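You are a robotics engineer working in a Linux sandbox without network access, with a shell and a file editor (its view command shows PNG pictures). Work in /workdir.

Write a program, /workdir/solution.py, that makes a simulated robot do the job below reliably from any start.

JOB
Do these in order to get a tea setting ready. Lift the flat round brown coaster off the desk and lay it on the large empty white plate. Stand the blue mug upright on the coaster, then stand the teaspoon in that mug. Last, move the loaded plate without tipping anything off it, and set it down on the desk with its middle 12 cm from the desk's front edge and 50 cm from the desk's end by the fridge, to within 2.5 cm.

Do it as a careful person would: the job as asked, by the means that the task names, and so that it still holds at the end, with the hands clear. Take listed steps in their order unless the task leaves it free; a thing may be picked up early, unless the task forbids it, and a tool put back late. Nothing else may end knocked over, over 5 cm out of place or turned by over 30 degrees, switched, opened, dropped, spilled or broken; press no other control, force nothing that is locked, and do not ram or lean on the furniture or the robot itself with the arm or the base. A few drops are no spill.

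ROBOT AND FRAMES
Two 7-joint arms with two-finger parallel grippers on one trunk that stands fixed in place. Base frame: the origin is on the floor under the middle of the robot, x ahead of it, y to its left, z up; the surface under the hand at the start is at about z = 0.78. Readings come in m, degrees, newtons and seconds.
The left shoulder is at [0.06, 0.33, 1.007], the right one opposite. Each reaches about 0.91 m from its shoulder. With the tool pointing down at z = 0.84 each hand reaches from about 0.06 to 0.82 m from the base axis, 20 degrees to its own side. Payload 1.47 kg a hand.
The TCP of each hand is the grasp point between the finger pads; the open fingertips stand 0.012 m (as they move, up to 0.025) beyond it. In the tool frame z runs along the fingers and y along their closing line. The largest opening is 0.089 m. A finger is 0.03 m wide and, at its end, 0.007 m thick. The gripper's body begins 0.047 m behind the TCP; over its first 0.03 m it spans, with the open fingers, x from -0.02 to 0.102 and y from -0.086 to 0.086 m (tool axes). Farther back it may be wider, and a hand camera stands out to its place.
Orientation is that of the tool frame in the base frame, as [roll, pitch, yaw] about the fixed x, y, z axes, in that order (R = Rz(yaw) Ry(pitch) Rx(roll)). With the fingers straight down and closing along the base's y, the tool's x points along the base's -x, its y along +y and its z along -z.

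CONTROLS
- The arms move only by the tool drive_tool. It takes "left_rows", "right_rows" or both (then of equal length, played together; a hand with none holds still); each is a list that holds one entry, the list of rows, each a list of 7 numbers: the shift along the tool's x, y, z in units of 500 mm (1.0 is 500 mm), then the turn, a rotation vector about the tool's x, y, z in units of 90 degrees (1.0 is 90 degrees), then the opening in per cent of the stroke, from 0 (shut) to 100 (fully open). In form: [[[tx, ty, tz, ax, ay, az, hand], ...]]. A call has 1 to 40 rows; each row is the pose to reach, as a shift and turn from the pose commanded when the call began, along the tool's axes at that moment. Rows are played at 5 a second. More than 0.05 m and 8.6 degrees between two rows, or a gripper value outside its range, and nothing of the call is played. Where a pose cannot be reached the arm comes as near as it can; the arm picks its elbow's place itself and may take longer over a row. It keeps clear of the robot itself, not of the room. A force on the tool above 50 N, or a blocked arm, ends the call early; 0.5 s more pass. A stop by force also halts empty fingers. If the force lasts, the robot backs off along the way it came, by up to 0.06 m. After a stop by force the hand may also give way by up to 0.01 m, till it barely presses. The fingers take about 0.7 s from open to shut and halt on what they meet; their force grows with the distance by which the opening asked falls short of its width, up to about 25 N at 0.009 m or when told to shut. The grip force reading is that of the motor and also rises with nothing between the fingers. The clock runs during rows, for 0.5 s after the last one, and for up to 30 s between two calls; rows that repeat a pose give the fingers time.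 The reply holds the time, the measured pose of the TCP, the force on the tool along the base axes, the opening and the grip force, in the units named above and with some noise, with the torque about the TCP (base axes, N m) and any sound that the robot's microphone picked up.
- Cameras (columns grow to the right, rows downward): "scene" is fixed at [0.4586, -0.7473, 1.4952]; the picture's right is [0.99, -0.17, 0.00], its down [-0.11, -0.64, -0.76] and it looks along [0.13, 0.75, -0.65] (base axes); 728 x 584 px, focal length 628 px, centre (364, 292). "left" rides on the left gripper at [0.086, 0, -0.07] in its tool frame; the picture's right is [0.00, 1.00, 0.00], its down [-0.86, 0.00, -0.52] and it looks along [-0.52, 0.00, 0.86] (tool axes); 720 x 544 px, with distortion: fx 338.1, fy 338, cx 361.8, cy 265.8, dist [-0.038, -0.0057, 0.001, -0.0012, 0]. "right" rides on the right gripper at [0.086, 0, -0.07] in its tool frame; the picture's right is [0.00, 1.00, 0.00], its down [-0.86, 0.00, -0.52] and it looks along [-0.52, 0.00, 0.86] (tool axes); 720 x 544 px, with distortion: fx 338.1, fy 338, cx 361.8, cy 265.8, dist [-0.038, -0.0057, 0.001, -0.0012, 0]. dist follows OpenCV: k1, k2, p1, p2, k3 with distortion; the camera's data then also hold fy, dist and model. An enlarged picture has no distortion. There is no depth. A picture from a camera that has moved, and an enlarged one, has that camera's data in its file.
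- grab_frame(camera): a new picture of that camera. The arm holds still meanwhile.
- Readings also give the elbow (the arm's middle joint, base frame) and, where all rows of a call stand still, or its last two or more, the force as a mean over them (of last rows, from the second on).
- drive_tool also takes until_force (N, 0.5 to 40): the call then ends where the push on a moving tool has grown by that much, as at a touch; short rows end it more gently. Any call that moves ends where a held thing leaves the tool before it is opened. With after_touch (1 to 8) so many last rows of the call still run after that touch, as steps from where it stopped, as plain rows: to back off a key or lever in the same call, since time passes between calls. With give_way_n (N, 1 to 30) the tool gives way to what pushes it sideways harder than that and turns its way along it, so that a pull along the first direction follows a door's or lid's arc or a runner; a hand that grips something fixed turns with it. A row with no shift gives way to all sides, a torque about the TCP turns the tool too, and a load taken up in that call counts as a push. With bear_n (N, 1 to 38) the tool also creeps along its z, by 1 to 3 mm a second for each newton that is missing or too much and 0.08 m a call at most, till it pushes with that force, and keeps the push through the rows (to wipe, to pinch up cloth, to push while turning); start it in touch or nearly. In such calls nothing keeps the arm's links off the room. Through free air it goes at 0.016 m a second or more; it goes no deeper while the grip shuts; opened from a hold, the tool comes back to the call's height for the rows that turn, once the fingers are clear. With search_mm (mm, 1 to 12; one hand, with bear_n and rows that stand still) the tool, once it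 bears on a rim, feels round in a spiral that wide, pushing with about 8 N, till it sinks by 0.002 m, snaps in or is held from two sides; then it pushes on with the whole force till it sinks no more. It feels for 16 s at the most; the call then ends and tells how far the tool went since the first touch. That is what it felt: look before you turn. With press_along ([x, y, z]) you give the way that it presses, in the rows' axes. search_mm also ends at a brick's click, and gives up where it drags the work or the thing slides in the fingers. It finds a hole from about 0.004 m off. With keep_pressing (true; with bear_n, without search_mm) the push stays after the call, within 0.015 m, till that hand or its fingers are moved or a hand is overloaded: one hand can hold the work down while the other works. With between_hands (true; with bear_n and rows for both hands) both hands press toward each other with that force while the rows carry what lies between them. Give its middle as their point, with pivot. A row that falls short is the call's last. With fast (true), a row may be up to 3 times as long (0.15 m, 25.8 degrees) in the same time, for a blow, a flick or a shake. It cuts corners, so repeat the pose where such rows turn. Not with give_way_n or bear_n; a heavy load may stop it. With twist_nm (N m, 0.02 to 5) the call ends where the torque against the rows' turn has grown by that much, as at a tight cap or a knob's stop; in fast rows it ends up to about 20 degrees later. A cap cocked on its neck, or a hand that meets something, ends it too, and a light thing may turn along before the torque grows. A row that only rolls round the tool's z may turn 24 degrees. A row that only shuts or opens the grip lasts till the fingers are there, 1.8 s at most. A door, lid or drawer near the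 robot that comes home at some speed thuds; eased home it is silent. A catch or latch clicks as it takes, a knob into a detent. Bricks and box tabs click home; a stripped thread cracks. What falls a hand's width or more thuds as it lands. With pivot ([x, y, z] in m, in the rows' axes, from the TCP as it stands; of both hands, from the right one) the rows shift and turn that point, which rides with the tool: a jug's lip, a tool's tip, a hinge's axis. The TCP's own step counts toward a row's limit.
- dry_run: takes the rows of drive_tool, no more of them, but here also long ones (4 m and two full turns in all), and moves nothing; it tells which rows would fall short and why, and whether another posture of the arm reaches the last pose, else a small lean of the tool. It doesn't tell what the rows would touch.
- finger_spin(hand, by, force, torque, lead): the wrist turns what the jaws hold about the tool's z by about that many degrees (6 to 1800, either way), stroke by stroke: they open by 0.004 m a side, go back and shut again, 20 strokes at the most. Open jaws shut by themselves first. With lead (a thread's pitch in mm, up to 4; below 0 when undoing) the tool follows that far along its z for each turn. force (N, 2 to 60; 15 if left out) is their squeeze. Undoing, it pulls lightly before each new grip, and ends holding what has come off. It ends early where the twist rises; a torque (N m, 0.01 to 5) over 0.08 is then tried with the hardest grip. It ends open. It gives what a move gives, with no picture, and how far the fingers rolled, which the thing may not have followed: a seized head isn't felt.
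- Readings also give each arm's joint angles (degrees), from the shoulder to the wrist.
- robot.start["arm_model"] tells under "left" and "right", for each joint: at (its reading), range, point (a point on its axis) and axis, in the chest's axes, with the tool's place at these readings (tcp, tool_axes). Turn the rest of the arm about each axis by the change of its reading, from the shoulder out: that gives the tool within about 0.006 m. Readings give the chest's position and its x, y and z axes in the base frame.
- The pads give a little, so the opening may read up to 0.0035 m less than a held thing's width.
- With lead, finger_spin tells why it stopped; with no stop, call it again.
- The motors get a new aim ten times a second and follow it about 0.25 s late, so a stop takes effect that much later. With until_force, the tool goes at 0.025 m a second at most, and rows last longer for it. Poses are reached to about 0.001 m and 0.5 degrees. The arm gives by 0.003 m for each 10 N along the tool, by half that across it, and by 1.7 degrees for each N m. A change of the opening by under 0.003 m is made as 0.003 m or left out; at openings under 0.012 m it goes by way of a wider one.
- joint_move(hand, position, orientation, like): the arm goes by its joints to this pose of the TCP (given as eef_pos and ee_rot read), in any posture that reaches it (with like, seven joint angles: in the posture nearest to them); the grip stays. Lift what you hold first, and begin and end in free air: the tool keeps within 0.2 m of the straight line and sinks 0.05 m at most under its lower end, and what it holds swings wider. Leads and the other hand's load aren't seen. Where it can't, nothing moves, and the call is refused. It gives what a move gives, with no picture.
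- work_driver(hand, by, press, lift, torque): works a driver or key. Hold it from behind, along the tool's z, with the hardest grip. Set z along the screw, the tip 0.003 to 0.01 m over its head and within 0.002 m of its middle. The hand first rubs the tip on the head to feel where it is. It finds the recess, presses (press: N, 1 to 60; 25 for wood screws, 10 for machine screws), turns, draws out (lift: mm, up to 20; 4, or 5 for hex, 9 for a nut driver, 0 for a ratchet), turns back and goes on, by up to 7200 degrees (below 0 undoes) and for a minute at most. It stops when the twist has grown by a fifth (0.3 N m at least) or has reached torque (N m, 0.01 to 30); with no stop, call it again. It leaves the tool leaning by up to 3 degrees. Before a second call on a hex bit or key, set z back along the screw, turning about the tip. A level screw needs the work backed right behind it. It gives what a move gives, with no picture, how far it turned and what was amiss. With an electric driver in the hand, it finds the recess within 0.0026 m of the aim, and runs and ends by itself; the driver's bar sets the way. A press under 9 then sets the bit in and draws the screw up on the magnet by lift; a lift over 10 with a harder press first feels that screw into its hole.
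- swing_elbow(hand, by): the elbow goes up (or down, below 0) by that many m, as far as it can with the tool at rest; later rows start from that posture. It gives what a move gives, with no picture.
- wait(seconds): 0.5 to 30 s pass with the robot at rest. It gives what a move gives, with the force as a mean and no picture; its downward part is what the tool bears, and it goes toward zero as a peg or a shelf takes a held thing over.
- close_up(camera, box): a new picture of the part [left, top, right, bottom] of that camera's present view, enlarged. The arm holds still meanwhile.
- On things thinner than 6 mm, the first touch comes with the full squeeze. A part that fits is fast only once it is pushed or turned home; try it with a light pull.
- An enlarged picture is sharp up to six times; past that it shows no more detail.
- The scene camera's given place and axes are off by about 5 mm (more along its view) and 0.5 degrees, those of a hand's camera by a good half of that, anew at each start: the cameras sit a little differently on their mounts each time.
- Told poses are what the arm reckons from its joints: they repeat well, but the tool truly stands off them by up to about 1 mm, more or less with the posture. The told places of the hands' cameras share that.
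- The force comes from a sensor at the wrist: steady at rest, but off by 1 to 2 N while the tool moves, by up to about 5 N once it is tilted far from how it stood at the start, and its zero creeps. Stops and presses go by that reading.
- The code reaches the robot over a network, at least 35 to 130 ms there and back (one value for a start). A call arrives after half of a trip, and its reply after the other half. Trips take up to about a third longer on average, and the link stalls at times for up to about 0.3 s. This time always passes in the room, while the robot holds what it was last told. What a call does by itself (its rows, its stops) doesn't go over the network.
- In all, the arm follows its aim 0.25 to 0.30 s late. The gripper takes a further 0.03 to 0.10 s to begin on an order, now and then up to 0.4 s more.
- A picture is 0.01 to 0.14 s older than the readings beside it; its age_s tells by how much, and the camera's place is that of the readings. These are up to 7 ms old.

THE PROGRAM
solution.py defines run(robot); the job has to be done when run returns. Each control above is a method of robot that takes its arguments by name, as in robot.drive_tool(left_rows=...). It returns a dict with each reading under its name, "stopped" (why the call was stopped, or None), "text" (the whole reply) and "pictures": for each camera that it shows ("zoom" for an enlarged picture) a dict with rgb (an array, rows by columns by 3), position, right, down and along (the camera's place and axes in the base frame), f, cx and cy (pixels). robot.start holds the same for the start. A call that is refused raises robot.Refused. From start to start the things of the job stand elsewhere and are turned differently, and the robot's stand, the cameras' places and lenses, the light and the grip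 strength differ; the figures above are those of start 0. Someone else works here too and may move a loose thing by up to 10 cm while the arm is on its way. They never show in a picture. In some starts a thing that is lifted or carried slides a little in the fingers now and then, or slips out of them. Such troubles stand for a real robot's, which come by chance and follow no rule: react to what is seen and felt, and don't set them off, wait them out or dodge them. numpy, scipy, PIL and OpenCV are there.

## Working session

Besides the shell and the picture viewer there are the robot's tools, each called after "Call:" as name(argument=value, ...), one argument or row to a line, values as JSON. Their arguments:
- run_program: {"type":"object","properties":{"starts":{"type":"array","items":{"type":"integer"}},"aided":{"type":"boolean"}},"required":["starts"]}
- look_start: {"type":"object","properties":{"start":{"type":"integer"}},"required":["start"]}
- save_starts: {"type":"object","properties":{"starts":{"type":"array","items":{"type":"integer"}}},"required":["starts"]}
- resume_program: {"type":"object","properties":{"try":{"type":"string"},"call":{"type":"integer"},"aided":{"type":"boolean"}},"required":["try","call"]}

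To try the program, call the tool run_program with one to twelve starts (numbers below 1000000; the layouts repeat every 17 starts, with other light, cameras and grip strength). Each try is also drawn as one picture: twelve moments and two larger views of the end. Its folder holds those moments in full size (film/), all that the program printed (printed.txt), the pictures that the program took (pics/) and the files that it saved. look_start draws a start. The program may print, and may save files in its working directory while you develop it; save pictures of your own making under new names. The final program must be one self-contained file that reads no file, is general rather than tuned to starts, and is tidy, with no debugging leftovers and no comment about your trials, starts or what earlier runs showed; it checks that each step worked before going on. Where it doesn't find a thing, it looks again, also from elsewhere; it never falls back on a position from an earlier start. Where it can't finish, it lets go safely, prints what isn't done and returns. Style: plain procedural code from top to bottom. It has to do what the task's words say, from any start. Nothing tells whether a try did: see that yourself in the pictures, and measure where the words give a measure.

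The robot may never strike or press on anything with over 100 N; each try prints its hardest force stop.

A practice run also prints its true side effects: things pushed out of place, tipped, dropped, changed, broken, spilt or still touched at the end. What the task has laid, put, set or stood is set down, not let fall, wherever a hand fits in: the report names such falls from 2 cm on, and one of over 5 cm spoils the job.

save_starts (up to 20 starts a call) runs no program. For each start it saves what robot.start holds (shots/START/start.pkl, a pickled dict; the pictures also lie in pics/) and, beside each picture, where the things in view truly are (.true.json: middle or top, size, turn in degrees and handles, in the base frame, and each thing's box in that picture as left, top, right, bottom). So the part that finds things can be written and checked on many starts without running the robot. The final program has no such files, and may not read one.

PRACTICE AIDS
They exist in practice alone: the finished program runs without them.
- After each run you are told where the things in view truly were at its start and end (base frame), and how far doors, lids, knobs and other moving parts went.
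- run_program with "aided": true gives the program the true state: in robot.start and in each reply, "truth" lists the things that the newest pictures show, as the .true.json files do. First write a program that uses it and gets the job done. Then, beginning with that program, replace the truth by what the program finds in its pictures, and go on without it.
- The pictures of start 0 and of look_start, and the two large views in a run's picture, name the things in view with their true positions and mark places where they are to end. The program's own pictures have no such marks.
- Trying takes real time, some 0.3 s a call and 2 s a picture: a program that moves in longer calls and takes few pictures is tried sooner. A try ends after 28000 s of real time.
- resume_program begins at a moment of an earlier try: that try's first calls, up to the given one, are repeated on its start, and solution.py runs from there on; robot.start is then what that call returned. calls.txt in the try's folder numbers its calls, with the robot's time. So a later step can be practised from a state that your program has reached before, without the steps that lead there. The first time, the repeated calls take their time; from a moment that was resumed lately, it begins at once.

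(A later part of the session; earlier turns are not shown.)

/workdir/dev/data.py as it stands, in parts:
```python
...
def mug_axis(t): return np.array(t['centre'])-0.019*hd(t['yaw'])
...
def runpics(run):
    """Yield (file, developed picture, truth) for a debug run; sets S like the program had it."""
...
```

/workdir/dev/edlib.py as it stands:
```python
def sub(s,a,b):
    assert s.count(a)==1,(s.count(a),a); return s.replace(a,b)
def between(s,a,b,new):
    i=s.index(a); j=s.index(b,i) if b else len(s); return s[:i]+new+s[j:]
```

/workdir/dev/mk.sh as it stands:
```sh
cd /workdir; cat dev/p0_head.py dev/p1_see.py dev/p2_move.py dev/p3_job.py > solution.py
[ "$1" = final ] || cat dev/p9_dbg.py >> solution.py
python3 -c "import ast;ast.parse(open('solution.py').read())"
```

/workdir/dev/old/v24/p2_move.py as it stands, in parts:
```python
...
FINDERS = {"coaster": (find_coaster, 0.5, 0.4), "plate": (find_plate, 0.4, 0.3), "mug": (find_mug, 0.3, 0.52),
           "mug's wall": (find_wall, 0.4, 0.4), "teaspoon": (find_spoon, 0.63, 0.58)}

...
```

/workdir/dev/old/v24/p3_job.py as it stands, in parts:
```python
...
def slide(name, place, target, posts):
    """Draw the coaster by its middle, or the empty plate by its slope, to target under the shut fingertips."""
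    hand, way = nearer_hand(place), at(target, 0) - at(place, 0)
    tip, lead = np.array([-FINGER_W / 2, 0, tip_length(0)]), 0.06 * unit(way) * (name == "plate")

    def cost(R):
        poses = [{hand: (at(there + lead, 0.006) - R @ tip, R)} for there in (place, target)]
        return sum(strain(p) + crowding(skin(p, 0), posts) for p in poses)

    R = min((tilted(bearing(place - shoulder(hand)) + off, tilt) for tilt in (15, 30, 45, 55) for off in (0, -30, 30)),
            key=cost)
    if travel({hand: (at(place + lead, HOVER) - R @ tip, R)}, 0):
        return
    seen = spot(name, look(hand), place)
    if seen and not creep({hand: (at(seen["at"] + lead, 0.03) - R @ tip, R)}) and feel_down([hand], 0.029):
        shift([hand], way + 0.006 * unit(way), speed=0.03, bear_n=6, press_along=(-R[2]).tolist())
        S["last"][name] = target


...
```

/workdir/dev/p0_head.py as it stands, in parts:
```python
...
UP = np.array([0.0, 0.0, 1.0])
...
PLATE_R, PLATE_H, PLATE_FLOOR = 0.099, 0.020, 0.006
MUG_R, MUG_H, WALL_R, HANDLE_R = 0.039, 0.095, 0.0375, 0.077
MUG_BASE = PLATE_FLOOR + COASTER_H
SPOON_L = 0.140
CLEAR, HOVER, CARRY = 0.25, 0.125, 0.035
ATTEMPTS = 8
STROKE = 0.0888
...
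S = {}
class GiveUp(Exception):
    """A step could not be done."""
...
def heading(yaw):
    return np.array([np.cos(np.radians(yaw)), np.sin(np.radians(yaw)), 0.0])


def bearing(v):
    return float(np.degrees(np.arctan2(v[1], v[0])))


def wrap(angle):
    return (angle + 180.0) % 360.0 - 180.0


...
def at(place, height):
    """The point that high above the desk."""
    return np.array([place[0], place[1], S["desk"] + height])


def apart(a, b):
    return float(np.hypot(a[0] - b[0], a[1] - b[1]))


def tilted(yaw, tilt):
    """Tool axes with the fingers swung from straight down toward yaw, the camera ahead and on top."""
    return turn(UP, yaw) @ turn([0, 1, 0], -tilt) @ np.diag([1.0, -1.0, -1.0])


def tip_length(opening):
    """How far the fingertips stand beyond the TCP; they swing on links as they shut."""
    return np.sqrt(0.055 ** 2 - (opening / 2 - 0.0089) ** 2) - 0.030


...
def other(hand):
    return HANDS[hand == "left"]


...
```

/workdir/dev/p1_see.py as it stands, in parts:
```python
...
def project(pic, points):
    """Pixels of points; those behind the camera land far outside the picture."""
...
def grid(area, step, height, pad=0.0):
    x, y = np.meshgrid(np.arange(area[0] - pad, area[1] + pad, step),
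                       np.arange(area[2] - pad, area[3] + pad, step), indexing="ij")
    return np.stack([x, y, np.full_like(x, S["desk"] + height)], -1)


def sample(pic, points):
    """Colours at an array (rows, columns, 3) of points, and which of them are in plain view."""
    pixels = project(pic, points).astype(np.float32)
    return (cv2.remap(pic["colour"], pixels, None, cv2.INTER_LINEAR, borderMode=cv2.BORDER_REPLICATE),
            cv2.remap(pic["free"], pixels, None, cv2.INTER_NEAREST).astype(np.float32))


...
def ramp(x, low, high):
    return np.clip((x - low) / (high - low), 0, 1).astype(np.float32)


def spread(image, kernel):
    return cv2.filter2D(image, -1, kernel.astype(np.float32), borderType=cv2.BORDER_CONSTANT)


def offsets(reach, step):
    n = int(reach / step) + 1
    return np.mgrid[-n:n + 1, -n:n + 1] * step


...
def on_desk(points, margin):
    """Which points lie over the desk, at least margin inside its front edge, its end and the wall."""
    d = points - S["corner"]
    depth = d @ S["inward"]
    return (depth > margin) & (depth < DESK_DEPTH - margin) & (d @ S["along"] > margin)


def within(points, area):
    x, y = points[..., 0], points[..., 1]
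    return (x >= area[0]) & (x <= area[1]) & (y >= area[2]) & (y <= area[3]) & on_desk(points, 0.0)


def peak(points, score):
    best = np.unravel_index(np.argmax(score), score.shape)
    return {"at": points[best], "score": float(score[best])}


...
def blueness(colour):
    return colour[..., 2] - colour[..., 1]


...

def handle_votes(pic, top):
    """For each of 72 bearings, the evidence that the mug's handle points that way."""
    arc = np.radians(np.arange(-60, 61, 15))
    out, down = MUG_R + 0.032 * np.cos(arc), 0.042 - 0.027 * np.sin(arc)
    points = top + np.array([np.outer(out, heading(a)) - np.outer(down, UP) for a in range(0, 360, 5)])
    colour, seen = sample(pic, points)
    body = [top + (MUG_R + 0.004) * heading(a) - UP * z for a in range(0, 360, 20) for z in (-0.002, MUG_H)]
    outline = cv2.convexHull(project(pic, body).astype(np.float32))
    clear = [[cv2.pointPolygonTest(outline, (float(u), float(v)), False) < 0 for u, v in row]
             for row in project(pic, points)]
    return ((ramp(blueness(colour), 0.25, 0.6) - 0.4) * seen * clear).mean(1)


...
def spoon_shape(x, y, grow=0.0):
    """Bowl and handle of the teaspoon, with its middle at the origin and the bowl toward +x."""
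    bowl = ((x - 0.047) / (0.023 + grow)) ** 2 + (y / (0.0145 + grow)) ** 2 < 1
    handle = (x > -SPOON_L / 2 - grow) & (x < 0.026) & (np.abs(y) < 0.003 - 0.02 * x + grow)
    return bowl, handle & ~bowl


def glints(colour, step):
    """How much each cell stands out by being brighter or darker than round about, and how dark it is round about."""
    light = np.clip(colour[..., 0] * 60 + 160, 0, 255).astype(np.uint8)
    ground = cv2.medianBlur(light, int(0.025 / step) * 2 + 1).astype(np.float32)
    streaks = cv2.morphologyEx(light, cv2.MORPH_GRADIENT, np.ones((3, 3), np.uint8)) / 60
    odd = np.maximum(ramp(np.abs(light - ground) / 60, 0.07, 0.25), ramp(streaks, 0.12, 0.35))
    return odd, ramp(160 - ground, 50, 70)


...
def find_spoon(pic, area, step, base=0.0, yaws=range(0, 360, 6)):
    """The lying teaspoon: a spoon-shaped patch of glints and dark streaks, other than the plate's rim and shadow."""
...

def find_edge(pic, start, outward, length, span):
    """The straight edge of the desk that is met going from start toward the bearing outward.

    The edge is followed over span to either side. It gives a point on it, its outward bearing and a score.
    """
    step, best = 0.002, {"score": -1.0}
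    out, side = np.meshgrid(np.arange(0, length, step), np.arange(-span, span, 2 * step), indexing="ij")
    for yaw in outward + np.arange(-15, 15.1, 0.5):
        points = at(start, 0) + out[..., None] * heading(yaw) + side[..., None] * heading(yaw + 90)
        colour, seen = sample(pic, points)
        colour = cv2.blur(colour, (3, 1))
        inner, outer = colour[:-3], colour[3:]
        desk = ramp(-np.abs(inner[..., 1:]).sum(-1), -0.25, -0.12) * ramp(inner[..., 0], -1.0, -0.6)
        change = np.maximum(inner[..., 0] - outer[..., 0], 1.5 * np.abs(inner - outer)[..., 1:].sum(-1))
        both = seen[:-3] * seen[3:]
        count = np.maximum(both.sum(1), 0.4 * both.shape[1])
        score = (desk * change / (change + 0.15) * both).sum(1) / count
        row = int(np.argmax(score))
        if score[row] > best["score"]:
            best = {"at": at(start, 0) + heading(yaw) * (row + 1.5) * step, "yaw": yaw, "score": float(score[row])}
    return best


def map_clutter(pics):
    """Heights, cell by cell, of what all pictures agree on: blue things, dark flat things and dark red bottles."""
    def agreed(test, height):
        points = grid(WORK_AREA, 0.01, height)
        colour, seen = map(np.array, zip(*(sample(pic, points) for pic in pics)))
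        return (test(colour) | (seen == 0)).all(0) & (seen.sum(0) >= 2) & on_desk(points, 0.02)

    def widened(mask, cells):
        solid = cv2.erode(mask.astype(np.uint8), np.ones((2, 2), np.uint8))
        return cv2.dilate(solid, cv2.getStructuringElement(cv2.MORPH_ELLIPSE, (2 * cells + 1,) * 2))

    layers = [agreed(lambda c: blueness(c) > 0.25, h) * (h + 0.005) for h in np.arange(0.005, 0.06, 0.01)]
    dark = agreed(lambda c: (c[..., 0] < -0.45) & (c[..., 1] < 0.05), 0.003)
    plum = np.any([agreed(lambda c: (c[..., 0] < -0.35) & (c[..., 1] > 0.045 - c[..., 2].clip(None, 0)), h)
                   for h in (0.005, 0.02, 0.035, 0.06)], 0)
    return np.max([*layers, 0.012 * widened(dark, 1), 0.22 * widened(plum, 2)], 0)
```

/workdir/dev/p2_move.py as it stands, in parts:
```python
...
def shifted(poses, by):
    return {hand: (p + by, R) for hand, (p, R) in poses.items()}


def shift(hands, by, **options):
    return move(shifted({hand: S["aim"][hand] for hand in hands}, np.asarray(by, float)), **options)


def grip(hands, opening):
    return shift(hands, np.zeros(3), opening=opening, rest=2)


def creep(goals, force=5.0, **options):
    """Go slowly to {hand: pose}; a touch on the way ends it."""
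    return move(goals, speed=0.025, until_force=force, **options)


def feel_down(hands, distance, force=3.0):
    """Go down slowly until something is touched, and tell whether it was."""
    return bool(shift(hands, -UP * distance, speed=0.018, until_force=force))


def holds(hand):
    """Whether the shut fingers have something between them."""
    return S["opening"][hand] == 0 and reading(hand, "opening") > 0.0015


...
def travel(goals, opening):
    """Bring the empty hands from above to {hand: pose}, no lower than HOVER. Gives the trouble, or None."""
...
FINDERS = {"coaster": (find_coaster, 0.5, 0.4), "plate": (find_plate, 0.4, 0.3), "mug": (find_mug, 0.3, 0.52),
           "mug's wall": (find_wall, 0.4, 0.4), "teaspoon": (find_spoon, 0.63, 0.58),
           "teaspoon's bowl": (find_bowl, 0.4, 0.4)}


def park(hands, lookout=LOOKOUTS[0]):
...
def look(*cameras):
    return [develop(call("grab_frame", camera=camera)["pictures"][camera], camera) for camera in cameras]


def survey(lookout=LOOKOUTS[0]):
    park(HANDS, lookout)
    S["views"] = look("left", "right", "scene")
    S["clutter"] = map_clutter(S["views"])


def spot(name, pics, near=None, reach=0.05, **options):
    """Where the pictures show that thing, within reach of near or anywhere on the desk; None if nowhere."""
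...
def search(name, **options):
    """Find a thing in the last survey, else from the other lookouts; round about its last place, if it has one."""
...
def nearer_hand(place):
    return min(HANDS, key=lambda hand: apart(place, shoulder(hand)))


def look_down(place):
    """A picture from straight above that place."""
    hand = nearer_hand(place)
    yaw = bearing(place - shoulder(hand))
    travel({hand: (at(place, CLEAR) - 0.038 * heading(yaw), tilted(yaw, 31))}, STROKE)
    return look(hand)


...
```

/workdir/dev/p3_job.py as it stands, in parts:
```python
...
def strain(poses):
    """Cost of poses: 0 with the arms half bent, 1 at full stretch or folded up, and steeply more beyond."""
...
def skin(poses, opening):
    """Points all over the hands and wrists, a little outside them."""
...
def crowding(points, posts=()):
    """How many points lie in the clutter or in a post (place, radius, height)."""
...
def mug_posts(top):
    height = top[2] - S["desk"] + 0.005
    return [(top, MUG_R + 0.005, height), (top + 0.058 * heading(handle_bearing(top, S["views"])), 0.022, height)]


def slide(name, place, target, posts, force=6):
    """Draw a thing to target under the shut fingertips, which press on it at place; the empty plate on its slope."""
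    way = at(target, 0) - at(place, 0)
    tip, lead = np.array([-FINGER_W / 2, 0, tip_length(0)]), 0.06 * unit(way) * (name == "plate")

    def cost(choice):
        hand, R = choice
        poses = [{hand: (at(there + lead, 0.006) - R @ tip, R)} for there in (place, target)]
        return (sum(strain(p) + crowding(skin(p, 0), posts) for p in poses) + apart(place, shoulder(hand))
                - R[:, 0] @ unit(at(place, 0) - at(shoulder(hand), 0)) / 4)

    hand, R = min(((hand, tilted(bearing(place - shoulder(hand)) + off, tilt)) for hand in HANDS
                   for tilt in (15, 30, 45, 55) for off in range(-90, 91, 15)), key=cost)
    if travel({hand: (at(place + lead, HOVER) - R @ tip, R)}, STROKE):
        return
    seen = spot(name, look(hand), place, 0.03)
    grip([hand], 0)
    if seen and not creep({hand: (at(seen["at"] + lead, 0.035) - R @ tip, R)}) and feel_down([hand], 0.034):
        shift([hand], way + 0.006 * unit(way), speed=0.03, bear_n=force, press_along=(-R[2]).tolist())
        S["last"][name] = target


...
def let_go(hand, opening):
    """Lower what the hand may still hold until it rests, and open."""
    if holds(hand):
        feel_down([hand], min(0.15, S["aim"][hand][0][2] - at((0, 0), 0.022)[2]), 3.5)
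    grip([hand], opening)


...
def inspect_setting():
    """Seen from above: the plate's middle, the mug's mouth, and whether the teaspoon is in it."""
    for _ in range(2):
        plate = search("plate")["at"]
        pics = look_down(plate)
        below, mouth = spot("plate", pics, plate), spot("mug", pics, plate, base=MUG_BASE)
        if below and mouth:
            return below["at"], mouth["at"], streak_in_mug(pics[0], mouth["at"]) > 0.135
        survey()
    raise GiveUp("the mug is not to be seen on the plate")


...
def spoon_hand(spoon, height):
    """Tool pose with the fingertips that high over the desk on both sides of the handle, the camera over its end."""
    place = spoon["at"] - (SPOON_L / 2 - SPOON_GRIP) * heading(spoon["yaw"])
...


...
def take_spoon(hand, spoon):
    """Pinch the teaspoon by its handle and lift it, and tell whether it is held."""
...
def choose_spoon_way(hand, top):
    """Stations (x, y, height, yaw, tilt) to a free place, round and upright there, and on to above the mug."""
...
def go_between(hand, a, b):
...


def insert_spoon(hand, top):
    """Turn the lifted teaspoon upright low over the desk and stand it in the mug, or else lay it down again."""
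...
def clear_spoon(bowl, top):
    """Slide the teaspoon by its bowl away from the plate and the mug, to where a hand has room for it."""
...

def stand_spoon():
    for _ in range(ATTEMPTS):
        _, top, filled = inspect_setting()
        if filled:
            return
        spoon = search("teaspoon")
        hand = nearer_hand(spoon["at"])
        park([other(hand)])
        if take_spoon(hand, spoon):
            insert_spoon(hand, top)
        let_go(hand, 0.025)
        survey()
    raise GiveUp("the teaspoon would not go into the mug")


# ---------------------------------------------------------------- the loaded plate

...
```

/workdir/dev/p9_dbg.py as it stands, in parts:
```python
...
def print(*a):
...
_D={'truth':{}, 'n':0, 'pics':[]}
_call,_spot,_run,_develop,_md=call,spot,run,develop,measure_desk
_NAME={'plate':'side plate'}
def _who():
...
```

View /workdir/dev/m.png

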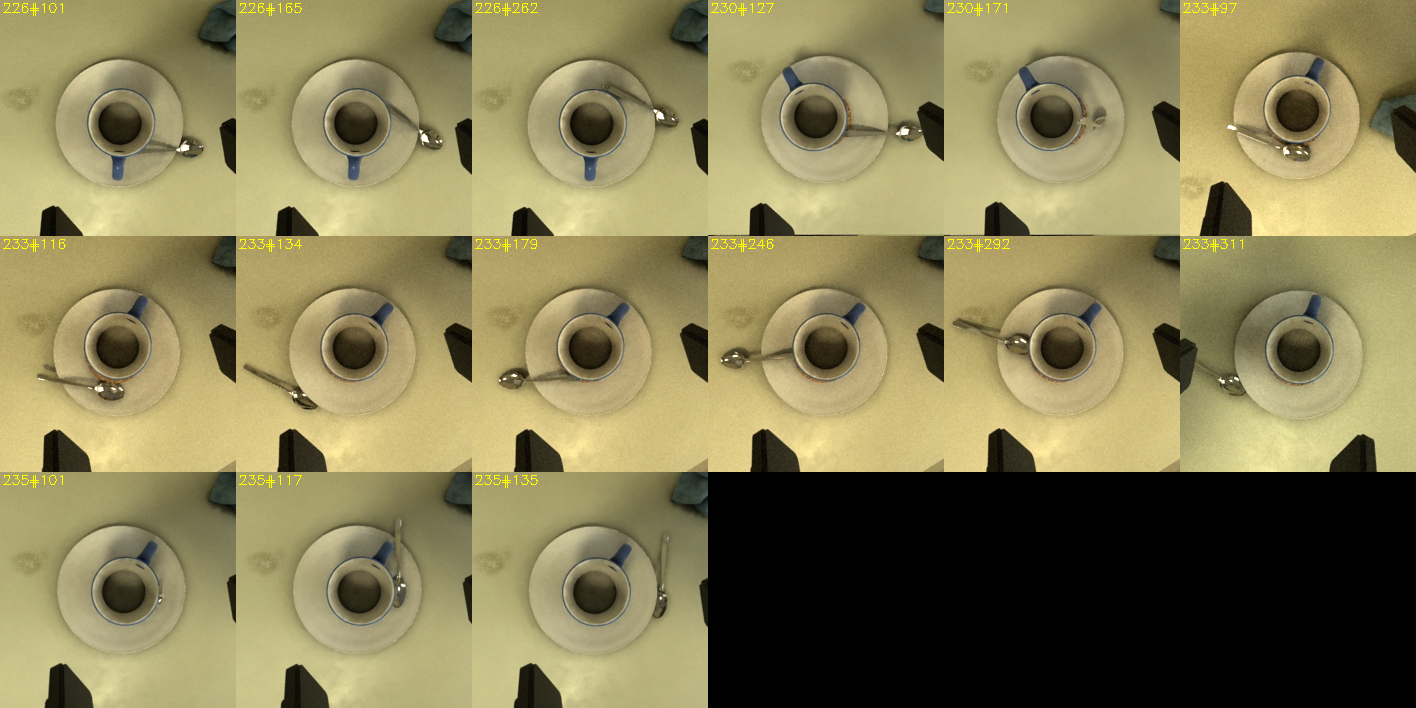

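```bash
cd /workdir; cp dev/old/v24/p1_see.py /tmp/p1_old.py; python3 - <<'E'
import sys; sys.path.insert(0,'dev')
from edlib import *
p='dev/p1_see.py'; s=open(p).read()
new='''def mug_outline(pic, top, margin):
    """The outline in the picture of the mug's body with its mouth at top."""
    body = [top + (MUG_R + margin) * heading(a) - UP * z for a in range(0, 360, 20) for z in (-0.002, MUG_H)]
    return cv2.convexHull(project(pic, body).astype(np.float32))


'''
s=sub(s,'def handle_votes(',new+'def handle_votes(')
s=sub(s,'''    body = [top + (MUG_R + 0.004) * heading(a) - UP * z for a in range(0, 360, 20) for z in (-0.002, MUG_H)]
    outline = cv2.convexHull(project(pic, body).astype(np.float32))
''','''    outline = mug_outline(pic, top, 0.004)
''')
s=between(s,'def glints(','def find_edge(','''def find_spoon(pic, area, step, base=0.0, yaws=range(0, 360, 6), mouth=None):
    """The lying teaspoon: a spoon-shaped patch of glints and dark streaks.

    On the open desk the plate's rim and shadow are left out; beside the mug with that mouth, the mug is.
    """
    points = grid(area, step, base + 0.007, SPOON_L / 2 + 0.03)
    if mouth is None:
        colour, seen = sample(pic, points)
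        seen *= np.abs(np.linalg.norm((points - S["last"]["plate"])[..., :2], axis=-1) - PLATE_R - 0.006) > 0.011
    else:
        free = cv2.fillConvexPoly(pic["free"].copy(), mug_outline(pic, mouth, 0.003).astype(np.int32), 0)
        colour, seen = sample(dict(pic, free=free), points)
        seen *= cv2.dilate(blueness(colour), np.ones((int(0.004 / step) * 2 + 1,) * 2)) < 0.35
    seen *= on_desk(points, 0.006)
    light = np.clip(colour[..., 0] * 60 + 160, 0, 255).astype(np.uint8)
    ground = cv2.medianBlur(light, int(0.025 / step) * 2 + 1).astype(np.float32)
    streaks = cv2.morphologyEx(light, cv2.MORPH_GRADIENT, np.ones((3, 3), np.uint8)) / 60
    odd = np.maximum(ramp(np.abs(light - ground) / 60, 0.07, 0.25), ramp(streaks, 0.12, 0.35)) * seen
    foreign = np.maximum.reduce([odd, ramp(np.abs(blueness(colour)), 0.25, 0.45), ramp(160 - ground, 50, 70)])
    foreign = foreign * seen + HID * (1 - seen)
    if mouth is not None:
        odd += FILL * (1 - seen)
    x, y = offsets(SPOON_L / 2 + 0.03, step)
    wanted, hits = within(points, area), []
    for yaw in yaws:
        c, s, _ = heading(yaw)
        u, v = c * x + s * y, c * y - s * x
        bowl, handle = spoon_shape(u, v)
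        border = np.any(spoon_shape(u, v, 0.02), 0) & ~np.any(spoon_shape(u, v, 0.005), 0)
        ends = (np.abs(v) < 0.006) & (np.abs(np.abs(u) - SPOON_L / 2 - 0.017) < 0.011)
        score = (np.sqrt((spread(odd, bowl / bowl.sum()) * spread(odd, handle / handle.sum())).clip(0))
                 - spread(foreign, border / border.sum() + 0.4 * ends / ends.sum()))
        hits.append(dict(peak(points, score * wanted), yaw=float(yaw)))
    return max(hits, key=lambda hit: hit["score"])


''')
open(p,'w').write(s)
p='dev/p2_move.py'; s=open(p).read()
s=sub(s,''',
           "teaspoon's bowl": (find_bowl, 0.4, 0.4)}''','}'); open(p,'w').write(s)
E
cat > dev/t30.py <<'E'
for f in('p0_head','p1_see','p2_move','p3_job','data'): exec(open(f'dev/{f}.py').read())
import sys
cases=pickle.load(open('/tmp/cases.pkl','rb'))
HID,FILL=float(sys.argv[1]),float(sys.argv[2])
for c in cases:
    S.update(c['S']); T=c['T']; pl=np.array(T['side plate']['centre']); t=T['teaspoon']; row=[]
    for pic in c['pics'][int(sys.argv[3]):]:
        m=spot('mug',[pic],pl,base=MUG_BASE); top=m['at'] if m else at(mug_axis(T['mug']),MUG_BASE+MUG_H)
        a=(pl[0]-.16,pl[0]+.16,pl[1]-.16,pl[1]+.16)
        h=find_spoon(pic,a,0.0025,0.008,mouth=top)
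        if h['score']>0.2:
            q=h['at']; h=find_spoon(pic,(q[0]-.02,q[0]+.02,q[1]-.02,q[1]+.02),0.0012,0.008,h['yaw']+np.r_[-12:12.1:2,174:187:4],mouth=top)|{'s0':h['score']}
        e=(h['at']-t['centre']); d=heading(t['yaw'])
        row.append('%.2f/%.2f al%4d si%4d y%4d'%(h.get('s0',0),h['score'],1000*e@d,1000*e@heading(t['yaw']+90),wrap(h['yaw']-t['yaw'])))
    print(c['name'].ljust(8),' | '.join(row))
E
python3 dev/t30.py 0.1 0.2 0
```

```text
226#101  0.60/0.58 al-113 si 126 y-157 | 0.72/0.65 al   9 si -31 y  31 | 0.60/0.49 al   4 si  -6 y   3 | 0.63/0.52 al  33 si  41 y -75 | 0.69/0.61 al  32 si  46 y -75
226#165  0.60/0.58 al-154 si   0 y-123 | 0.69/0.66 al  33 si -51 y  75 | 0.61/0.57 al -51 si  10 y  27 | 0.69/0.69 al   0 si   0 y  -9 | 0.69/0.66 al   4 si  24 y -33
226#262  0.60/0.57 al-136 si  -6 y-130 | 0.67/0.65 al  43 si -57 y  82 | 0.59/0.59 al -51 si  -3 y  40 | 0.70/0.71 al   1 si  -2 y  -4 | 0.61/0.64 al   1 si  18 y -24
230#127  0.56/0.59 al-177 si  78 y  55 | 0.60/0.58 al   3 si   5 y  -9 | 0.65/0.67 al -64 si 114 y -19 | 0.60/0.57 al -15 si   3 y  -3 | 0.67/0.67 al  -5 si   7 y  -5
230#171  0.55/0.57 al-131 si  52 y  58 | 0.55/0.50 al  33 si -49 y  56 | 0.63/0.66 al -20 si  94 y -16 | 0.57/0.51 al -30 si  95 y 172 | 0.54/0.42 al -33 si -24 y  32
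233#97   0.53/0.50 al -75 si  47 y  87 | 0.57/0.56 al 118 si  66 y  93 | 0.56/0.59 al 122 si  71 y  99 | 0.71/0.68 al  -3 si   3 y  -1 | 0.54/0.53 al  -9 si   8 y   3
233#116  0.58/0.54 al -58 si  58 y  86 | 0.59/0.57 al 132 si  46 y  78 | 0.59/0.56 al 122 si 134 y -54 | 0.79/0.83 al  -4 si   2 y   2 | 0.50/0.48 al  -7 si   5 y   4
233#134  0.68/0.67 al  -4 si  -5 y   1 | 0.76/0.73 al   8 si   8 y  -5 | 0.55/0.51 al 130 si 203 y -39 | 0.83/0.82 al  -2 si   5 y  -3 | 0.81/0.79 al  -3 si   2 y  -1
233#179  0.60/0.56 al -39 si-122 y  27 | 0.60/0.48 al-140 si -73 y-107 | 0.57/0.54 al-178 si -91 y 109 | 0.71/0.70 al  -1 si  -6 y  -5 | 0.69/0.72 al  -6 si   0 y  -5
233#246  0.61/0.55 al  11 si  -6 y   9 | 0.61/0.44 al-161 si -40 y-105 | 0.58/0.55 al-199 si -58 y 109 | 0.64/0.62 al  -2 si  -9 y   1 | 0.58/0.55 al  -3 si -10 y   1
233#292  0.55/0.57 al  26 si  51 y  57 | 0.59/0.57 al 204 si  11 y  85 | 0.58/0.56 al 181 si  96 y -49 | 0.64/0.62 al  -8 si   5 y  -3 | 0.53/0.53 al  28 si  49 y  59
233#311  0.68/0.65 al  86 si  -4 y-178 | 0.67/0.65 al   0 si  10 y  -2 | 0.00/0.13 al 144 si 277 y 150 | 0.66/0.61 al  25 si  45 y -62 | 0.71/0.71 al   6 si   2 y   4
235#101  0.58/0.54 al-120 si -96 y 126 | 0.55/0.52 al  58 si -16 y  98 | 0.58/0.59 al-106 si  34 y  48 | 0.53/0.45 al -97 si  55 y-134 | 0.54/0.51 al-130 si   4 y  64
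235#117  0.58/0.55 al  50 si-166 y   7 | 0.53/0.39 al -53 si -41 y  91 | 0.57/0.58 al -48 si -54 y  91 | 0.58/0.51 al -57 si -44 y -87 | 0.63/0.58 al -55 si -56 y -79
235#135  0.58/0.54 al  42 si-210 y 176 | 0.73/0.68 al  85 si -14 y 144 | 0.67/0.68 al   0 si   1 y  -2 | 0.77/0.69 al   1 si   0 y   6 | 0.70/0.61 al  -2 si   1 y   4
```

```bash
cd /workdir; python3 - <<'E'
import sys; sys.path.insert(0,'dev')
from edlib import *
p='dev/p1_see.py'; s=open('/tmp/p1_old.py').read()
cur=open(p).read()
s=s[:s.index('def map_clutter')]+cur[cur.index('def map_clutter'):]
s=between(s,'def find_spoon(','def find_edge(','''def glints(light, step):
    """How much each cell stands out by a glint or a dark streak, and the brightness round about it."""
    levels = np.clip(light * 60 + 160, 0, 255).astype(np.uint8)
    ground = (cv2.medianBlur(levels, int(0.025 / step) * 2 + 1) - np.float32(160)) / 60
    streaks = cv2.morphologyEx(levels, cv2.MORPH_GRADIENT, np.ones((3, 3), np.uint8)) / 60
    odd = np.maximum(ramp(np.abs((levels - np.float32(160)) / 60 - ground), 0.07, 0.25), ramp(streaks, 0.12, 0.35))
    return odd, ground


def find_spoon(pic, area, step, base=0.0, yaws=range(0, 360, 6), before=None):
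    """The lying teaspoon: a spoon-shaped patch of glints and dark streaks, other than the plate's rim and shadow.

    On or against the plate it is told by what has changed since the picture before, taken from the same place.
    """
    points = grid(area, step, base + 0.007, SPOON_L / 2 + 0.03)
    colour, seen = sample(pic, points)
    seen *= on_desk(points, 0.006)
    if before is None:
        seen *= np.abs(np.linalg.norm((points - S["last"]["plate"])[..., :2], axis=-1) - PLATE_R - 0.006) > 0.011
        odd, ground = glints(colour[..., 0], step)
        foreign = np.maximum.reduce([odd, ramp(np.abs(blueness(colour)), 0.25, 0.45), ramp(-ground, 0.83, 1.17)])
        odd, foreign = odd * seen, foreign * seen + 0.25 * (1 - seen)
    else:
        earlier, seen_earlier = sample(before, points)
        seen *= seen_earlier * (1 - cv2.dilate(glints(earlier[..., 0], step)[0], np.ones((3, 3))))
        foreign = glints(GAIN * (colour - earlier)[..., 0], step)[0] * seen
        odd = foreign + FILL * (1 - seen)
    x, y = offsets(SPOON_L / 2 + 0.03, step)
    wanted, hits = within(points, area), []
    for yaw in yaws:
        c, s, _ = heading(yaw)
        u, v = c * x + s * y, c * y - s * x
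        bowl, handle = spoon_shape(u, v)
        border = np.any(spoon_shape(u, v, 0.02), 0) & ~np.any(spoon_shape(u, v, 0.005), 0)
        ends = (np.abs(v) < 0.006) & (np.abs(np.abs(u) - SPOON_L / 2 - 0.017) < 0.011)
        score = (np.sqrt((spread(odd, bowl / bowl.sum()) * spread(odd, handle / handle.sum())).clip(0))
                 - spread(foreign, border / border.sum() + 0.4 * ends / ends.sum()))
        hits.append(dict(peak(points, score * wanted), yaw=float(yaw)))
    return max(hits, key=lambda hit: hit["score"])


''')
open(p,'w').write(s)
E
cat > dev/t31.py <<'E'
for f in('p0_head','p1_see','p2_move','p3_job','data'): exec(open(f'dev/{f}.py').read())
import sys,re
cases=[]
for run_ in sys.argv[1:]:
    log=open(f'runs/{run_}/log.txt').read()
    ns=sorted({int(n) for n in re.findall(r'see mug inspect_setting\S* [lr] #(\d+)',log)})
    L=list(runpics(run_)); idx={l[1]:k for k,l in enumerate(L)}; prev=None; before=None
    for n in ns:
        k=idx[n]; T=L[k][3]; t=T['teaspoon']; c=np.array(t['centre']); pl=np.array(T['side plate']['centre'])
        if t['tilt']>50 and apart(c,mug_axis(T['mug']))<0.035: break
        pic=L[k][2](); near=apart(c,pl)<0.17
        if before is not None and (prev is None or apart(prev,c)>0.01):
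            cases.append(dict(name=run_[1:3]+'_'+run_[-3:]+'#%d'%n,pic=pic,before=before[0],moved=apart(before[1],pl),near=near,T=T,S={q:S[q] for q in('desk','corner','inward','along')}))
        if not near: before=(pic,pl)
        prev=c
pickle.dump(cases,open('/tmp/cases.pkl','wb'))
E
python3 dev/t31.py 025_start226 025_start230 025_start233 025_start235 024_start226 024_start222 023_start207 023_start208 023_start219 023_start123
cat > dev/t30.py <<'E'
for f in('p0_head','p1_see','p2_move','p3_job','data'): exec(open(f'dev/{f}.py').read())
import sys
cases=pickle.load(open('/tmp/cases.pkl','rb'))
for c in cases:
    S.update(c['S']); T=c['T']; pl=np.array(T['side plate']['centre']); t=T['teaspoon']; row=[]; pic=c['pic']
    for GAIN,FILL in eval(sys.argv[1]):
        a=(pl[0]-.16,pl[0]+.16,pl[1]-.16,pl[1]+.16)
        h=find_spoon(pic,a,0.0025,0.008,before=c['before'])
        e=(h['at']-t['centre']); d=heading(t['yaw'])
        row.append('%.2f al%4d si%4d y%4d'%(h['score'],1000*e@d,1000*e@heading(t['yaw']+90),wrap(h['yaw']-t['yaw'])))
    print(c['name'].ljust(11),'r%3d mv%3d'%(1000*apart(t['centre'],pl),1000*c['moved']),' | '.join(row))
E
python3 dev/t30.py "[(1,0.3),(1.5,0.3),(1.5,0.5),(2,0.4)]"
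```

```text
24_226#101  r113 mv  0 0.66 al  -6 si  -4 y  -7 | 0.66 al -10 si  -7 y  -7 | 0.70 al  -5 si  -6 y  -7 | 0.66 al   0 si -12 y 167
24_222#108  r265 mv  0 0.30 al-242 si  57 y 163 | 0.30 al-245 si  61 y 163 | 0.50 al-245 si  61 y 163 | 0.40 al-239 si  53 y -23
23_207#93   r266 mv  0 0.30 al -15 si 252 y 128 | 0.30 al -15 si 252 y 128 | 0.50 al -15 si 252 y 128 | 0.39 al -15 si 252 y 128
23_208#119  r221 mv  0 0.35 al -44 si  -3 y   7 | 0.34 al -44 si  -3 y   7 | 0.50 al-192 si-177 y 109 | 0.40 al -23 si-176 y  37
23_219#94   r257 mv  0 0.30 al   4 si  97 y   7 | 0.31 al   7 si  98 y   7 | 0.50 al   7 si  98 y   7 | 0.41 al   7 si 101 y   7
```

```bash
cd /workdir; sed -i 's|r.see mug inspect_setting\\S\* \[lr\] #(\\d+).|r"see mug \\S* [lr] #(\\d+).*\\n.*streak_in"|' dev/t31.py; grep -n "ns=" dev/t31.py; python3 dev/t31.py 025_start226 025_start230 025_start233 025_start235 024_start226 024_start222 023_start207 023_start208 023_start219 023_start123; python3 dev/t30.py "[(1,0.15),(1,0.3),(1.5,0.3),(1.5,0.15)]"
```

```text
6:    ns=sorted({int(n) for n in re.findall(r"see mug \S* [lr] #(\d+).*\n.*streak_in",log)})
25_226#101  r 81 mv  0 0.63 al   0 si  -7 y  -1 | 0.68 al   0 si  -7 y  -1 | 0.66 al   0 si  -7 y  -1 | 0.60 al   0 si  -7 y  -1
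25_226#119  r244 mv  0 0.52 al -46 si  -3 y  -3 | 0.55 al -46 si  -3 y  -3 | 0.56 al -46 si  -3 y  -3 | 0.53 al -46 si  -3 y  -3
25_226#140  r237 mv  0 0.21 al -64 si  40 y -92 | 0.32 al -64 si  50 y -92 | 0.33 al -64 si  47 y -92 | 0.22 al -64 si  37 y -98
25_226#165  r 84 mv  0 0.70 al   3 si   1 y  -9 | 0.74 al   4 si   0 y  -9 | 0.71 al   3 si   1 y  -9 | 0.67 al   6 si   0 y  -9
25_226#237  r238 mv  0 0.16 al-119 si   0 y 169 | 0.30 al-148 si-212 y 157 | 0.29 al-153 si-191 y -35 | 0.17 al -64 si -50 y  79
25_226#262  r 84 mv  0 0.79 al   1 si  -2 y  -4 | 0.82 al   3 si  -1 y  -4 | 0.81 al   3 si  -1 y  -4 | 0.78 al   1 si  -2 y  -4
25_226#280  r220 mv  0 0.15 al-208 si-115 y 136 | 0.30 al-208 si-115 y 136 | 0.29 al-210 si-116 y 136 | 0.15 al-181 si-117 y 124
25_230#127  r 95 mv  0 0.71 al -15 si   2 y  -1 | 0.76 al -15 si   2 y  -1 | 0.71 al -15 si   0 y  -1 | 0.67 al -15 si   0 y  -1
25_230#145  r210 mv  0 0.23 al -48 si  -6 y -21 | 0.35 al -46 si  -7 y -21 | 0.36 al -46 si  -9 y -21 | 0.25 al -44 si  25 y-135
25_230#171  r 43 mv  0 0.31 al -30 si -13 y  26 | 0.46 al -32 si -13 y  26 | 0.46 al   0 si  47 y -70 | 0.42 al   3 si  42 y -70
25_233#97   r 60 mv  0 0.68 al  -2 si   2 y  -3 | 0.72 al  -2 si   2 y  -3 | 0.72 al   8 si   0 y 171 | 0.71 al   8 si   0 y 171
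25_233#116  r 75 mv171 0.60 al  28 si  50 y -58 | 0.62 al  26 si  49 y -58 | 0.54 al  29 si  48 y -58 | 0.53 al  29 si  48 y -58
25_233#134  r130 mv181 0.50 al   2 si 176 y  41 | 0.51 al   2 si 176 y  41 | 0.53 al   2 si 176 y  41 | 0.51 al   2 si 176 y  41
25_233#152  r297 mv181 0.50 al 114 si 301 y  41 | 0.51 al 114 si 301 y  41 | 0.54 al 114 si 301 y  41 | 0.52 al 114 si 301 y  41
25_233#179  r 89 mv  0 0.68 al   1 si  -4 y  -3 | 0.73 al   1 si  -4 y  -3 | 0.71 al   1 si  -4 y  -3 | 0.66 al   4 si  -4 y  -3
25_233#197  r216 mv  0 0.32 al -58 si   0 y -19 | 0.34 al -58 si   0 y -19 | 0.33 al -59 si  -2 y  -7 | 0.32 al -59 si  -2 y  -7
25_233#219  r207 mv  0 0.24 al -50 si   6 y -20 | 0.32 al-227 si  44 y  28 | 0.34 al-231 si  43 y  22 | 0.27 al -50 si   6 y -20
25_233#246  r102 mv  0 0.66 al   0 si  -8 y   3 | 0.71 al   0 si  -8 y   3 | 0.67 al   0 si -11 y   9 | 0.62 al   0 si -11 y   9
25_233#264  r224 mv  0 0.51 al -64 si  -6 y   1 | 0.53 al -64 si  -6 y   1 | 0.56 al -64 si  -6 y   1 | 0.53 al -66 si  -6 y   1
25_233#292  r111 mv  0 0.74 al -10 si   4 y  -5 | 0.76 al  -8 si   5 y  -5 | 0.73 al -10 si   4 y  -5 | 0.71 al -10 si   4 y  -5
25_233#311  r148 mv 69 0.62 al  24 si  43 y -66 | 0.63 al  24 si  43 y -66 | 0.69 al  75 si  -4 y-180 | 0.68 al  75 si  -4 y-180
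25_233#329  r296 mv 69 0.50 al 180 si 254 y -71 | 0.52 al 180 si 254 y -71 | 0.56 al 172 si 130 y 169 | 0.54 al 177 si 253 y -71
25_235#101  r 50 mv  0 0.19 al -21 si  40 y 140 | 0.32 al -32 si  36 y -40 | 0.32 al -28 si  36 y -40 | 0.20 al -21 si  40 y 140
25_235#117  r 76 mv  0 0.63 al  -1 si   8 y   1 | 0.68 al  -1 si   8 y   1 | 0.74 al  -1 si   8 y   1 | 0.69 al  -1 si   8 y   1
25_235#135  r113 mv 16 0.73 al   0 si   0 y   8 | 0.73 al   0 si   0 y   8 | 0.71 al   0 si   1 y   8 | 0.71 al   0 si   1 y   8
24_226#101  r113 mv  0 0.63 al  -8 si  -6 y  -7 | 0.66 al  -6 si  -4 y  -7 | 0.66 al -10 si  -7 y  -7 | 0.64 al -14 si  -6 y  -7
24_222#108  r265 mv  0 0.15 al-184 si 207 y-167 | 0.30 al-242 si  57 y 163 | 0.30 al-245 si  61 y 163 | 0.17 al-178 si 226 y -71
23_207#93   r266 mv  0 0.15 al -15 si 252 y 128 | 0.30 al -15 si 252 y 128 | 0.30 al -15 si 252 y 128 | 0.15 al -33 si 240 y -22
23_208#119  r221 mv  0 0.35 al -44 si  -3 y   7 | 0.35 al -44 si  -3 y   7 | 0.34 al -44 si  -3 y   7 | 0.34 al -44 si  -3 y   7
23_219#94   r257 mv  0 0.15 al   7 si  98 y   7 | 0.30 al   4 si  97 y   7 | 0.31 al   7 si  98 y   7 | 0.17 al   1 si  97 y-161
```

```bash
cd /workdir; python3 - <<'E'
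import sys; sys.path.insert(0,'dev')
from edlib import *
p='dev/p1_see.py'; s=open(p).read()
s=between(s,'def glints(','def find_spoon(','''def glints(light, step):
    """How much each cell stands out by a glint or a dark streak, and the brightness round about it."""
    levels = np.clip(light * 60 + 160, 0, 255).astype(np.uint8)
    ground = (cv2.medianBlur(levels, int(0.025 / step) * 2 + 1) - np.float32(160)) / 60
    streaks = cv2.morphologyEx(levels, cv2.MORPH_GRADIENT, np.ones((3, 3), np.uint8)) / 60
    return np.maximum(ramp(np.abs(light - ground), 0.07, 0.25), ramp(streaks, 0.12, 0.35)), ground


''')
s=sub(s,'glints(GAIN * (colour - earlier)[..., 0], step)','glints((colour - earlier)[..., 0], step)')
s=sub(s,'FILL * (1 - seen)','0.3 * (1 - seen)')
s=sub(s,'np.abs(light - ground), 0.07','np.abs(light.clip(-2.6, 1.5) - ground), 0.07') if 0 else s
open(p,'w').write(s)

p='dev/p2_move.py'; s=open(p).read()
s=sub(s,'''"teaspoon": (find_spoon, 0.63, 0.58)}''','''"teaspoon": (find_spoon, 0.63, 0.58),
           "fallen teaspoon": (find_spoon, 0.57, 0.57)}''')
s=sub(s,'''def look_down(place):
    """A picture from straight above that place."""''','''def look_down(place):
    """A picture from straight above that place."""''')
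open(p,'w').write(s)

p='dev/p3_job.py'; s=open('dev/old/v24/p3_job.py').read()
s=sub(s,'''    if travel({hand: (at(place + lead, HOVER) - R @ tip, R)}, 0):
        return
    seen = spot(name, look(hand), place)
''','''    if travel({hand: (at(place + lead, HOVER) - R @ tip, R)}, STROKE):
        return
    seen = spot(name, look(hand), place)
    grip([hand], 0)
''')
s=sub(s,'''        pics = look_down(plate)
''','''        pics = S["from above"] = look_down(plate)
''')
s=between(s,'def stand_spoon():','# ---------------------------------------------------------------- the loaded plate','''def clear_spoon(hand, spoon, plate, posts):
    """Pinch a teaspoon that lies too close to things for the usual hold, and lay it down on the open desk."""
    def pinch(along, camera_side, height=0.0):
        place = spoon["at"] + along * heading(spoon["yaw"])
        return {hand: (at(place, height + tip_length(0.03)), tilted(spoon["yaw"] + camera_side, 0))}

    def pinch_cost(choice):
        out = apart(pinch(*choice)[hand][0], plate)
        below_rim = choice[0] > -0.025 and PLATE_R - 0.005 < out < PLATE_R + 0.03
        return crowding(skin(pinch(*choice, PLATE_H / 2), 0.02), posts) + 3 * below_rim - 50 * min(out, 0.15)

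    choice = min(((along, side) for along in np.arange(-0.056, 0.013, 0.004) for side in (0, 180)), key=pinch_cost)
    outward = bearing(pinch(*choice)[hand][0] - plate)
    room = np.array([r * heading(a) for a in range(0, 360, 20) for r in (0.04, 0.08, 0.12)])

    def way_cost(way):
        there = at(spoon["at"] + way, 0.004)
        return (crowding(there + room, [(plate, PLATE_R + 0.04, MUG_H)]) + np.sum(~on_desk(there + room, -0.02))
                + strain(shifted(pinch(*choice), way)) + 10 * np.linalg.norm(way))

    way = min((far * heading(outward + off) for far in (0.08, 0.12, 0.16, 0.2) for off in range(-60, 61, 15)),
              key=way_cost)
    if travel(pinch(*choice, HOVER), 0.03) or creep(pinch(*choice, 0.04)) or not feel_down([hand], 0.045, 2.0):
        return
    grip([hand], 0)
    if holds(hand) and not creep(shifted({hand: S["aim"][hand]}, 0.022 * UP + 0.02 * heading(outward))):
        shift([hand], way - 0.02 * heading(outward), speed=0.05)


def stand_spoon():
    before = None
    for _ in range(ATTEMPTS):
        plate, top, filled = inspect_setting()
        if filled:
            return
        fallen = before and spot("fallen teaspoon", S["from above"], plate, 0.2, base=0.008, before=before)
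        if not fallen or apart(fallen["at"], plate) > PLATE_R + SPOON_L / 2:
            fallen, before = None, S["from above"][0]
        spoon, mug = fallen or search("teaspoon"), mug_posts(top)
        hand = nearer_hand(spoon["at"])
        park([other(hand)])
        if fallen or crowding(skin({hand: spoon_hand(spoon, 0)}, 0.045), mug + [(plate, PLATE_R, PLATE_H)]) > 3:
            clear_spoon(hand, spoon, plate, mug)
            S["last"]["teaspoon"] = S["aim"][hand][0]
        elif take_spoon(hand, spoon):
            insert_spoon(hand, top)
        let_go(hand, 0.025)
        survey()
    raise GiveUp("the teaspoon would not go into the mug")


''')
open(p,'w').write(s)
E
cat > dev/t32.py <<'E'
for f in('p0_head','p1_see','p2_move','p3_job','data'): exec(open(f'dev/{f}.py').read())
import sys
from multiprocessing import Pool
def one(run_):
    L=list(runpics(run_)); res=[]; seen=set()
    for i in [k for k in range(len(L)) if L[k][0].endswith('scene')]:
        T=L[i][3]; t=T['teaspoon']; pl=np.array(T['side plate']['centre'])
        if apart(T['mug']['centre'],pl)>0.05 or t['tilt']>40: continue
        S['views']=[L[k][2]() for k in (i-2,i-1,i)]; S['clutter']=map_clutter(S['views'])
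        top=at(mug_axis(T['mug']),MUG_BASE+MUG_H); sp={'at':np.array(t['centre']),'yaw':t['yaw']}
        posts=[(top, MUG_R + 0.005, .112), (top + 0.058 * heading(T['mug']['yaw']), 0.022, .112),(pl,PLATE_R,PLATE_H)]
        h=find_spoon
        f=spot('teaspoon',S['views'],sp['at'],0.3); 
        res.append('%d(r%d s%.2f)'%(crowding(skin({'r':spoon_hand(sp,0)},0.045),posts),1000*apart(sp['at'],pl),f['score'] if f else 0))
    return run_[1:3]+'_'+run_[9:]+' '+' '.join(res)
print(' | '.join(Pool(2).map(one,sys.argv[1:])))
E
python3 dev/t32.py $(cd runs; ls -d 024_* 023_* 022_* 025_start233)
```

```text
22_100 0(r180 s0.93) | 22_101 0(r276 s0.90) | 22_102 0(r273 s0.92) | 22_103 0(r333 s0.93) | 22_104 0(r317 s0.94) | 22_105 0(r430 s0.90) | 22_106 0(r329 s0.94) 0(r329 s0.94) | 22_107 0(r231 s0.92) | 22_108 0(r177 s0.84) | 22_109 0(r396 s0.93) | 22_110 0(r343 s0.86) | 22_111 0(r294 s0.76) | 23_106 0(r329 s0.94) | 23_123 0(r329 s0.92) 0(r329 s0.92) | 23_207 0(r430 s0.90) 0(r266 s0.94) | 23_208 0(r329 s0.91) 0(r221 s0.93) | 23_211 0(r396 s0.91) | 23_213 0(r294 s0.76) 0(r366 s0.67) | 23_214 0(r366 s0.81) | 23_215 0(r500 s0.94) | 23_216 0(r340 s0.78) | 23_217 0(r463 s0.92) | 23_218 0(r269 s0.95) | 23_219 0(r180 s0.95) 0(r257 s0.80) | 24_207 0(r430 s0.90) | 24_221 0(r273 s0.91) | 24_222 0(r333 s0.93) 0(r265 s0.93) | 24_223 0(r317 s0.96) | 24_224 0(r430 s0.89) | 24_226 0(r231 s0.92) 8(r113 s0.00) 8(r113 s0.00) 8(r113 s0.00) 8(r113 s0.00) | 24_227 0(r177 s0.85) | 24_229 0(r343 s0.85) | 24_237 0(r276 s0.90) | 24_241 0(r430 s0.85) | 24_245 0(r396 s0.93) | 24_246 0(r343 s0.80) | 25_233 0(r340 s0.77) 14(r60 s0.00) 8(r75 s0.00) 0(r130 s0.00) 0(r297 s0.96) 18(r89 s0.00) 0(r216 s0.75) 0(r207 s0.76) 17(r102 s0.00) 0(r224 s0.78) 0(r111 s0.00) 0(r148 s0.64) 0(r296 s0.96)
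```

```bash
cd /workdir; python3 - <<'E'
import sys; sys.path.insert(0,'dev')
from edlib import *
p='dev/p3_job.py'; s=open(p).read()
s=between(s,'def stand_spoon():','''        hand = nearer_hand(spoon["at"])''','''def stand_spoon():
    before = None
    for _ in range(ATTEMPTS):
        plate, top, filled = inspect_setting()
        if filled:
            return
        fallen = None
        if before and apart(before["plate"], plate) < 0.015:
            fallen = spot("fallen teaspoon", S["from above"], plate, 0.2, base=0.008, before=before)
        if not fallen or apart(fallen["at"], plate) > PLATE_R + SPOON_L / 2:
            fallen, before = None, dict(S["from above"][0], plate=plate)
        spoon, mug = fallen or search("teaspoon"), mug_posts(top)
''')
open(p,'w').write(s)
E
sed -i "s/_NAME={'plate':'side plate'}/_NAME={'plate':'side plate','fallen teaspoon':'teaspoon'}/" dev/p9_dbg.py
cat > dev/x4.py <<'E'

# ---- experiment: drop the spoon on purpose near the plate
ATTEMPTS=14; _X={'drops':0}; _ins,_insp=insert_spoon,inspect_setting
def inspect_setting():
    r=_insp(); plate=r[0]; t=_D['truth']['teaspoon']; b=np.array(t['centre'])+0.047*np.cos(np.radians(t['tilt']))*heading(t['yaw']); e=2*np.array(t['centre'])-b
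    print('   STATE #%d bowl r %.3f handle r %.3f tilt %d z %.3f plate %s filled %s'%(_D['n'],apart(b,plate),apart(e,plate),t['tilt'],t['centre'][2],_D['truth']['side plate']['centre'][:2],r[2])); return r
def insert_spoon(hand,top):
    if _X['drops']==3: return _ins(hand,top)
    _X['drops']+=1; rng=np.random.default_rng(int(1e4*S['readings']['time_s']+1e4*S['goal'][0]))
    way=choose_spoon_way(hand,top)
    for k in range(3):
        if go_between(hand,way[k],way[k+1]): return
    u=rng.uniform(0.3,1.2+0.15*_X['drops']); print('   DROP at',round(u,2))
    if u<1: go_between(hand,way[3],way[3]+u*(way[4]-way[3]))
    else:
        go_between(hand,way[3],way[4]); go_between(hand,way[4],way[4]+(u-1)*(way[5]-way[4]))
    grip([hand],0.03); S['last']['teaspoon']=S['aim'][hand][0]
def move_plate(): pass
def check_setting(): pass
E
sh dev/mk.sh; cat dev/x4.py >> solution.py
cat > dev/x4.sh <<'E'
for d in /workdir/runs/$1_*; do echo == $d; awk '/DROP/{on=1} on' $d/log.txt | grep -E "STATE|DROP|clear_spoon|left the tool|REFUSED|see fallen|see teaspoon search|^Not" | grep -v "travel\|swing\|NONE" | sed 's/<[a-z_]*:[0-9]*//; s/ q\[[^]]*\]//g; s/stopped in row/row/; s/the force on the tool changed by as much.*/touch/; s/ F\[[^]]*\]//; s/ t[0-9]* / /; s/p\[0\.[0-9]* -*0\.[0-9]* /z[/' | cut -c1-110 | awk '/^#/{printf "%s; ",$0; p=1; next} {if(p) print ""; p=0; print}' | grep -v "see teaspoon search"; done
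E
```

```text
(no output)
```

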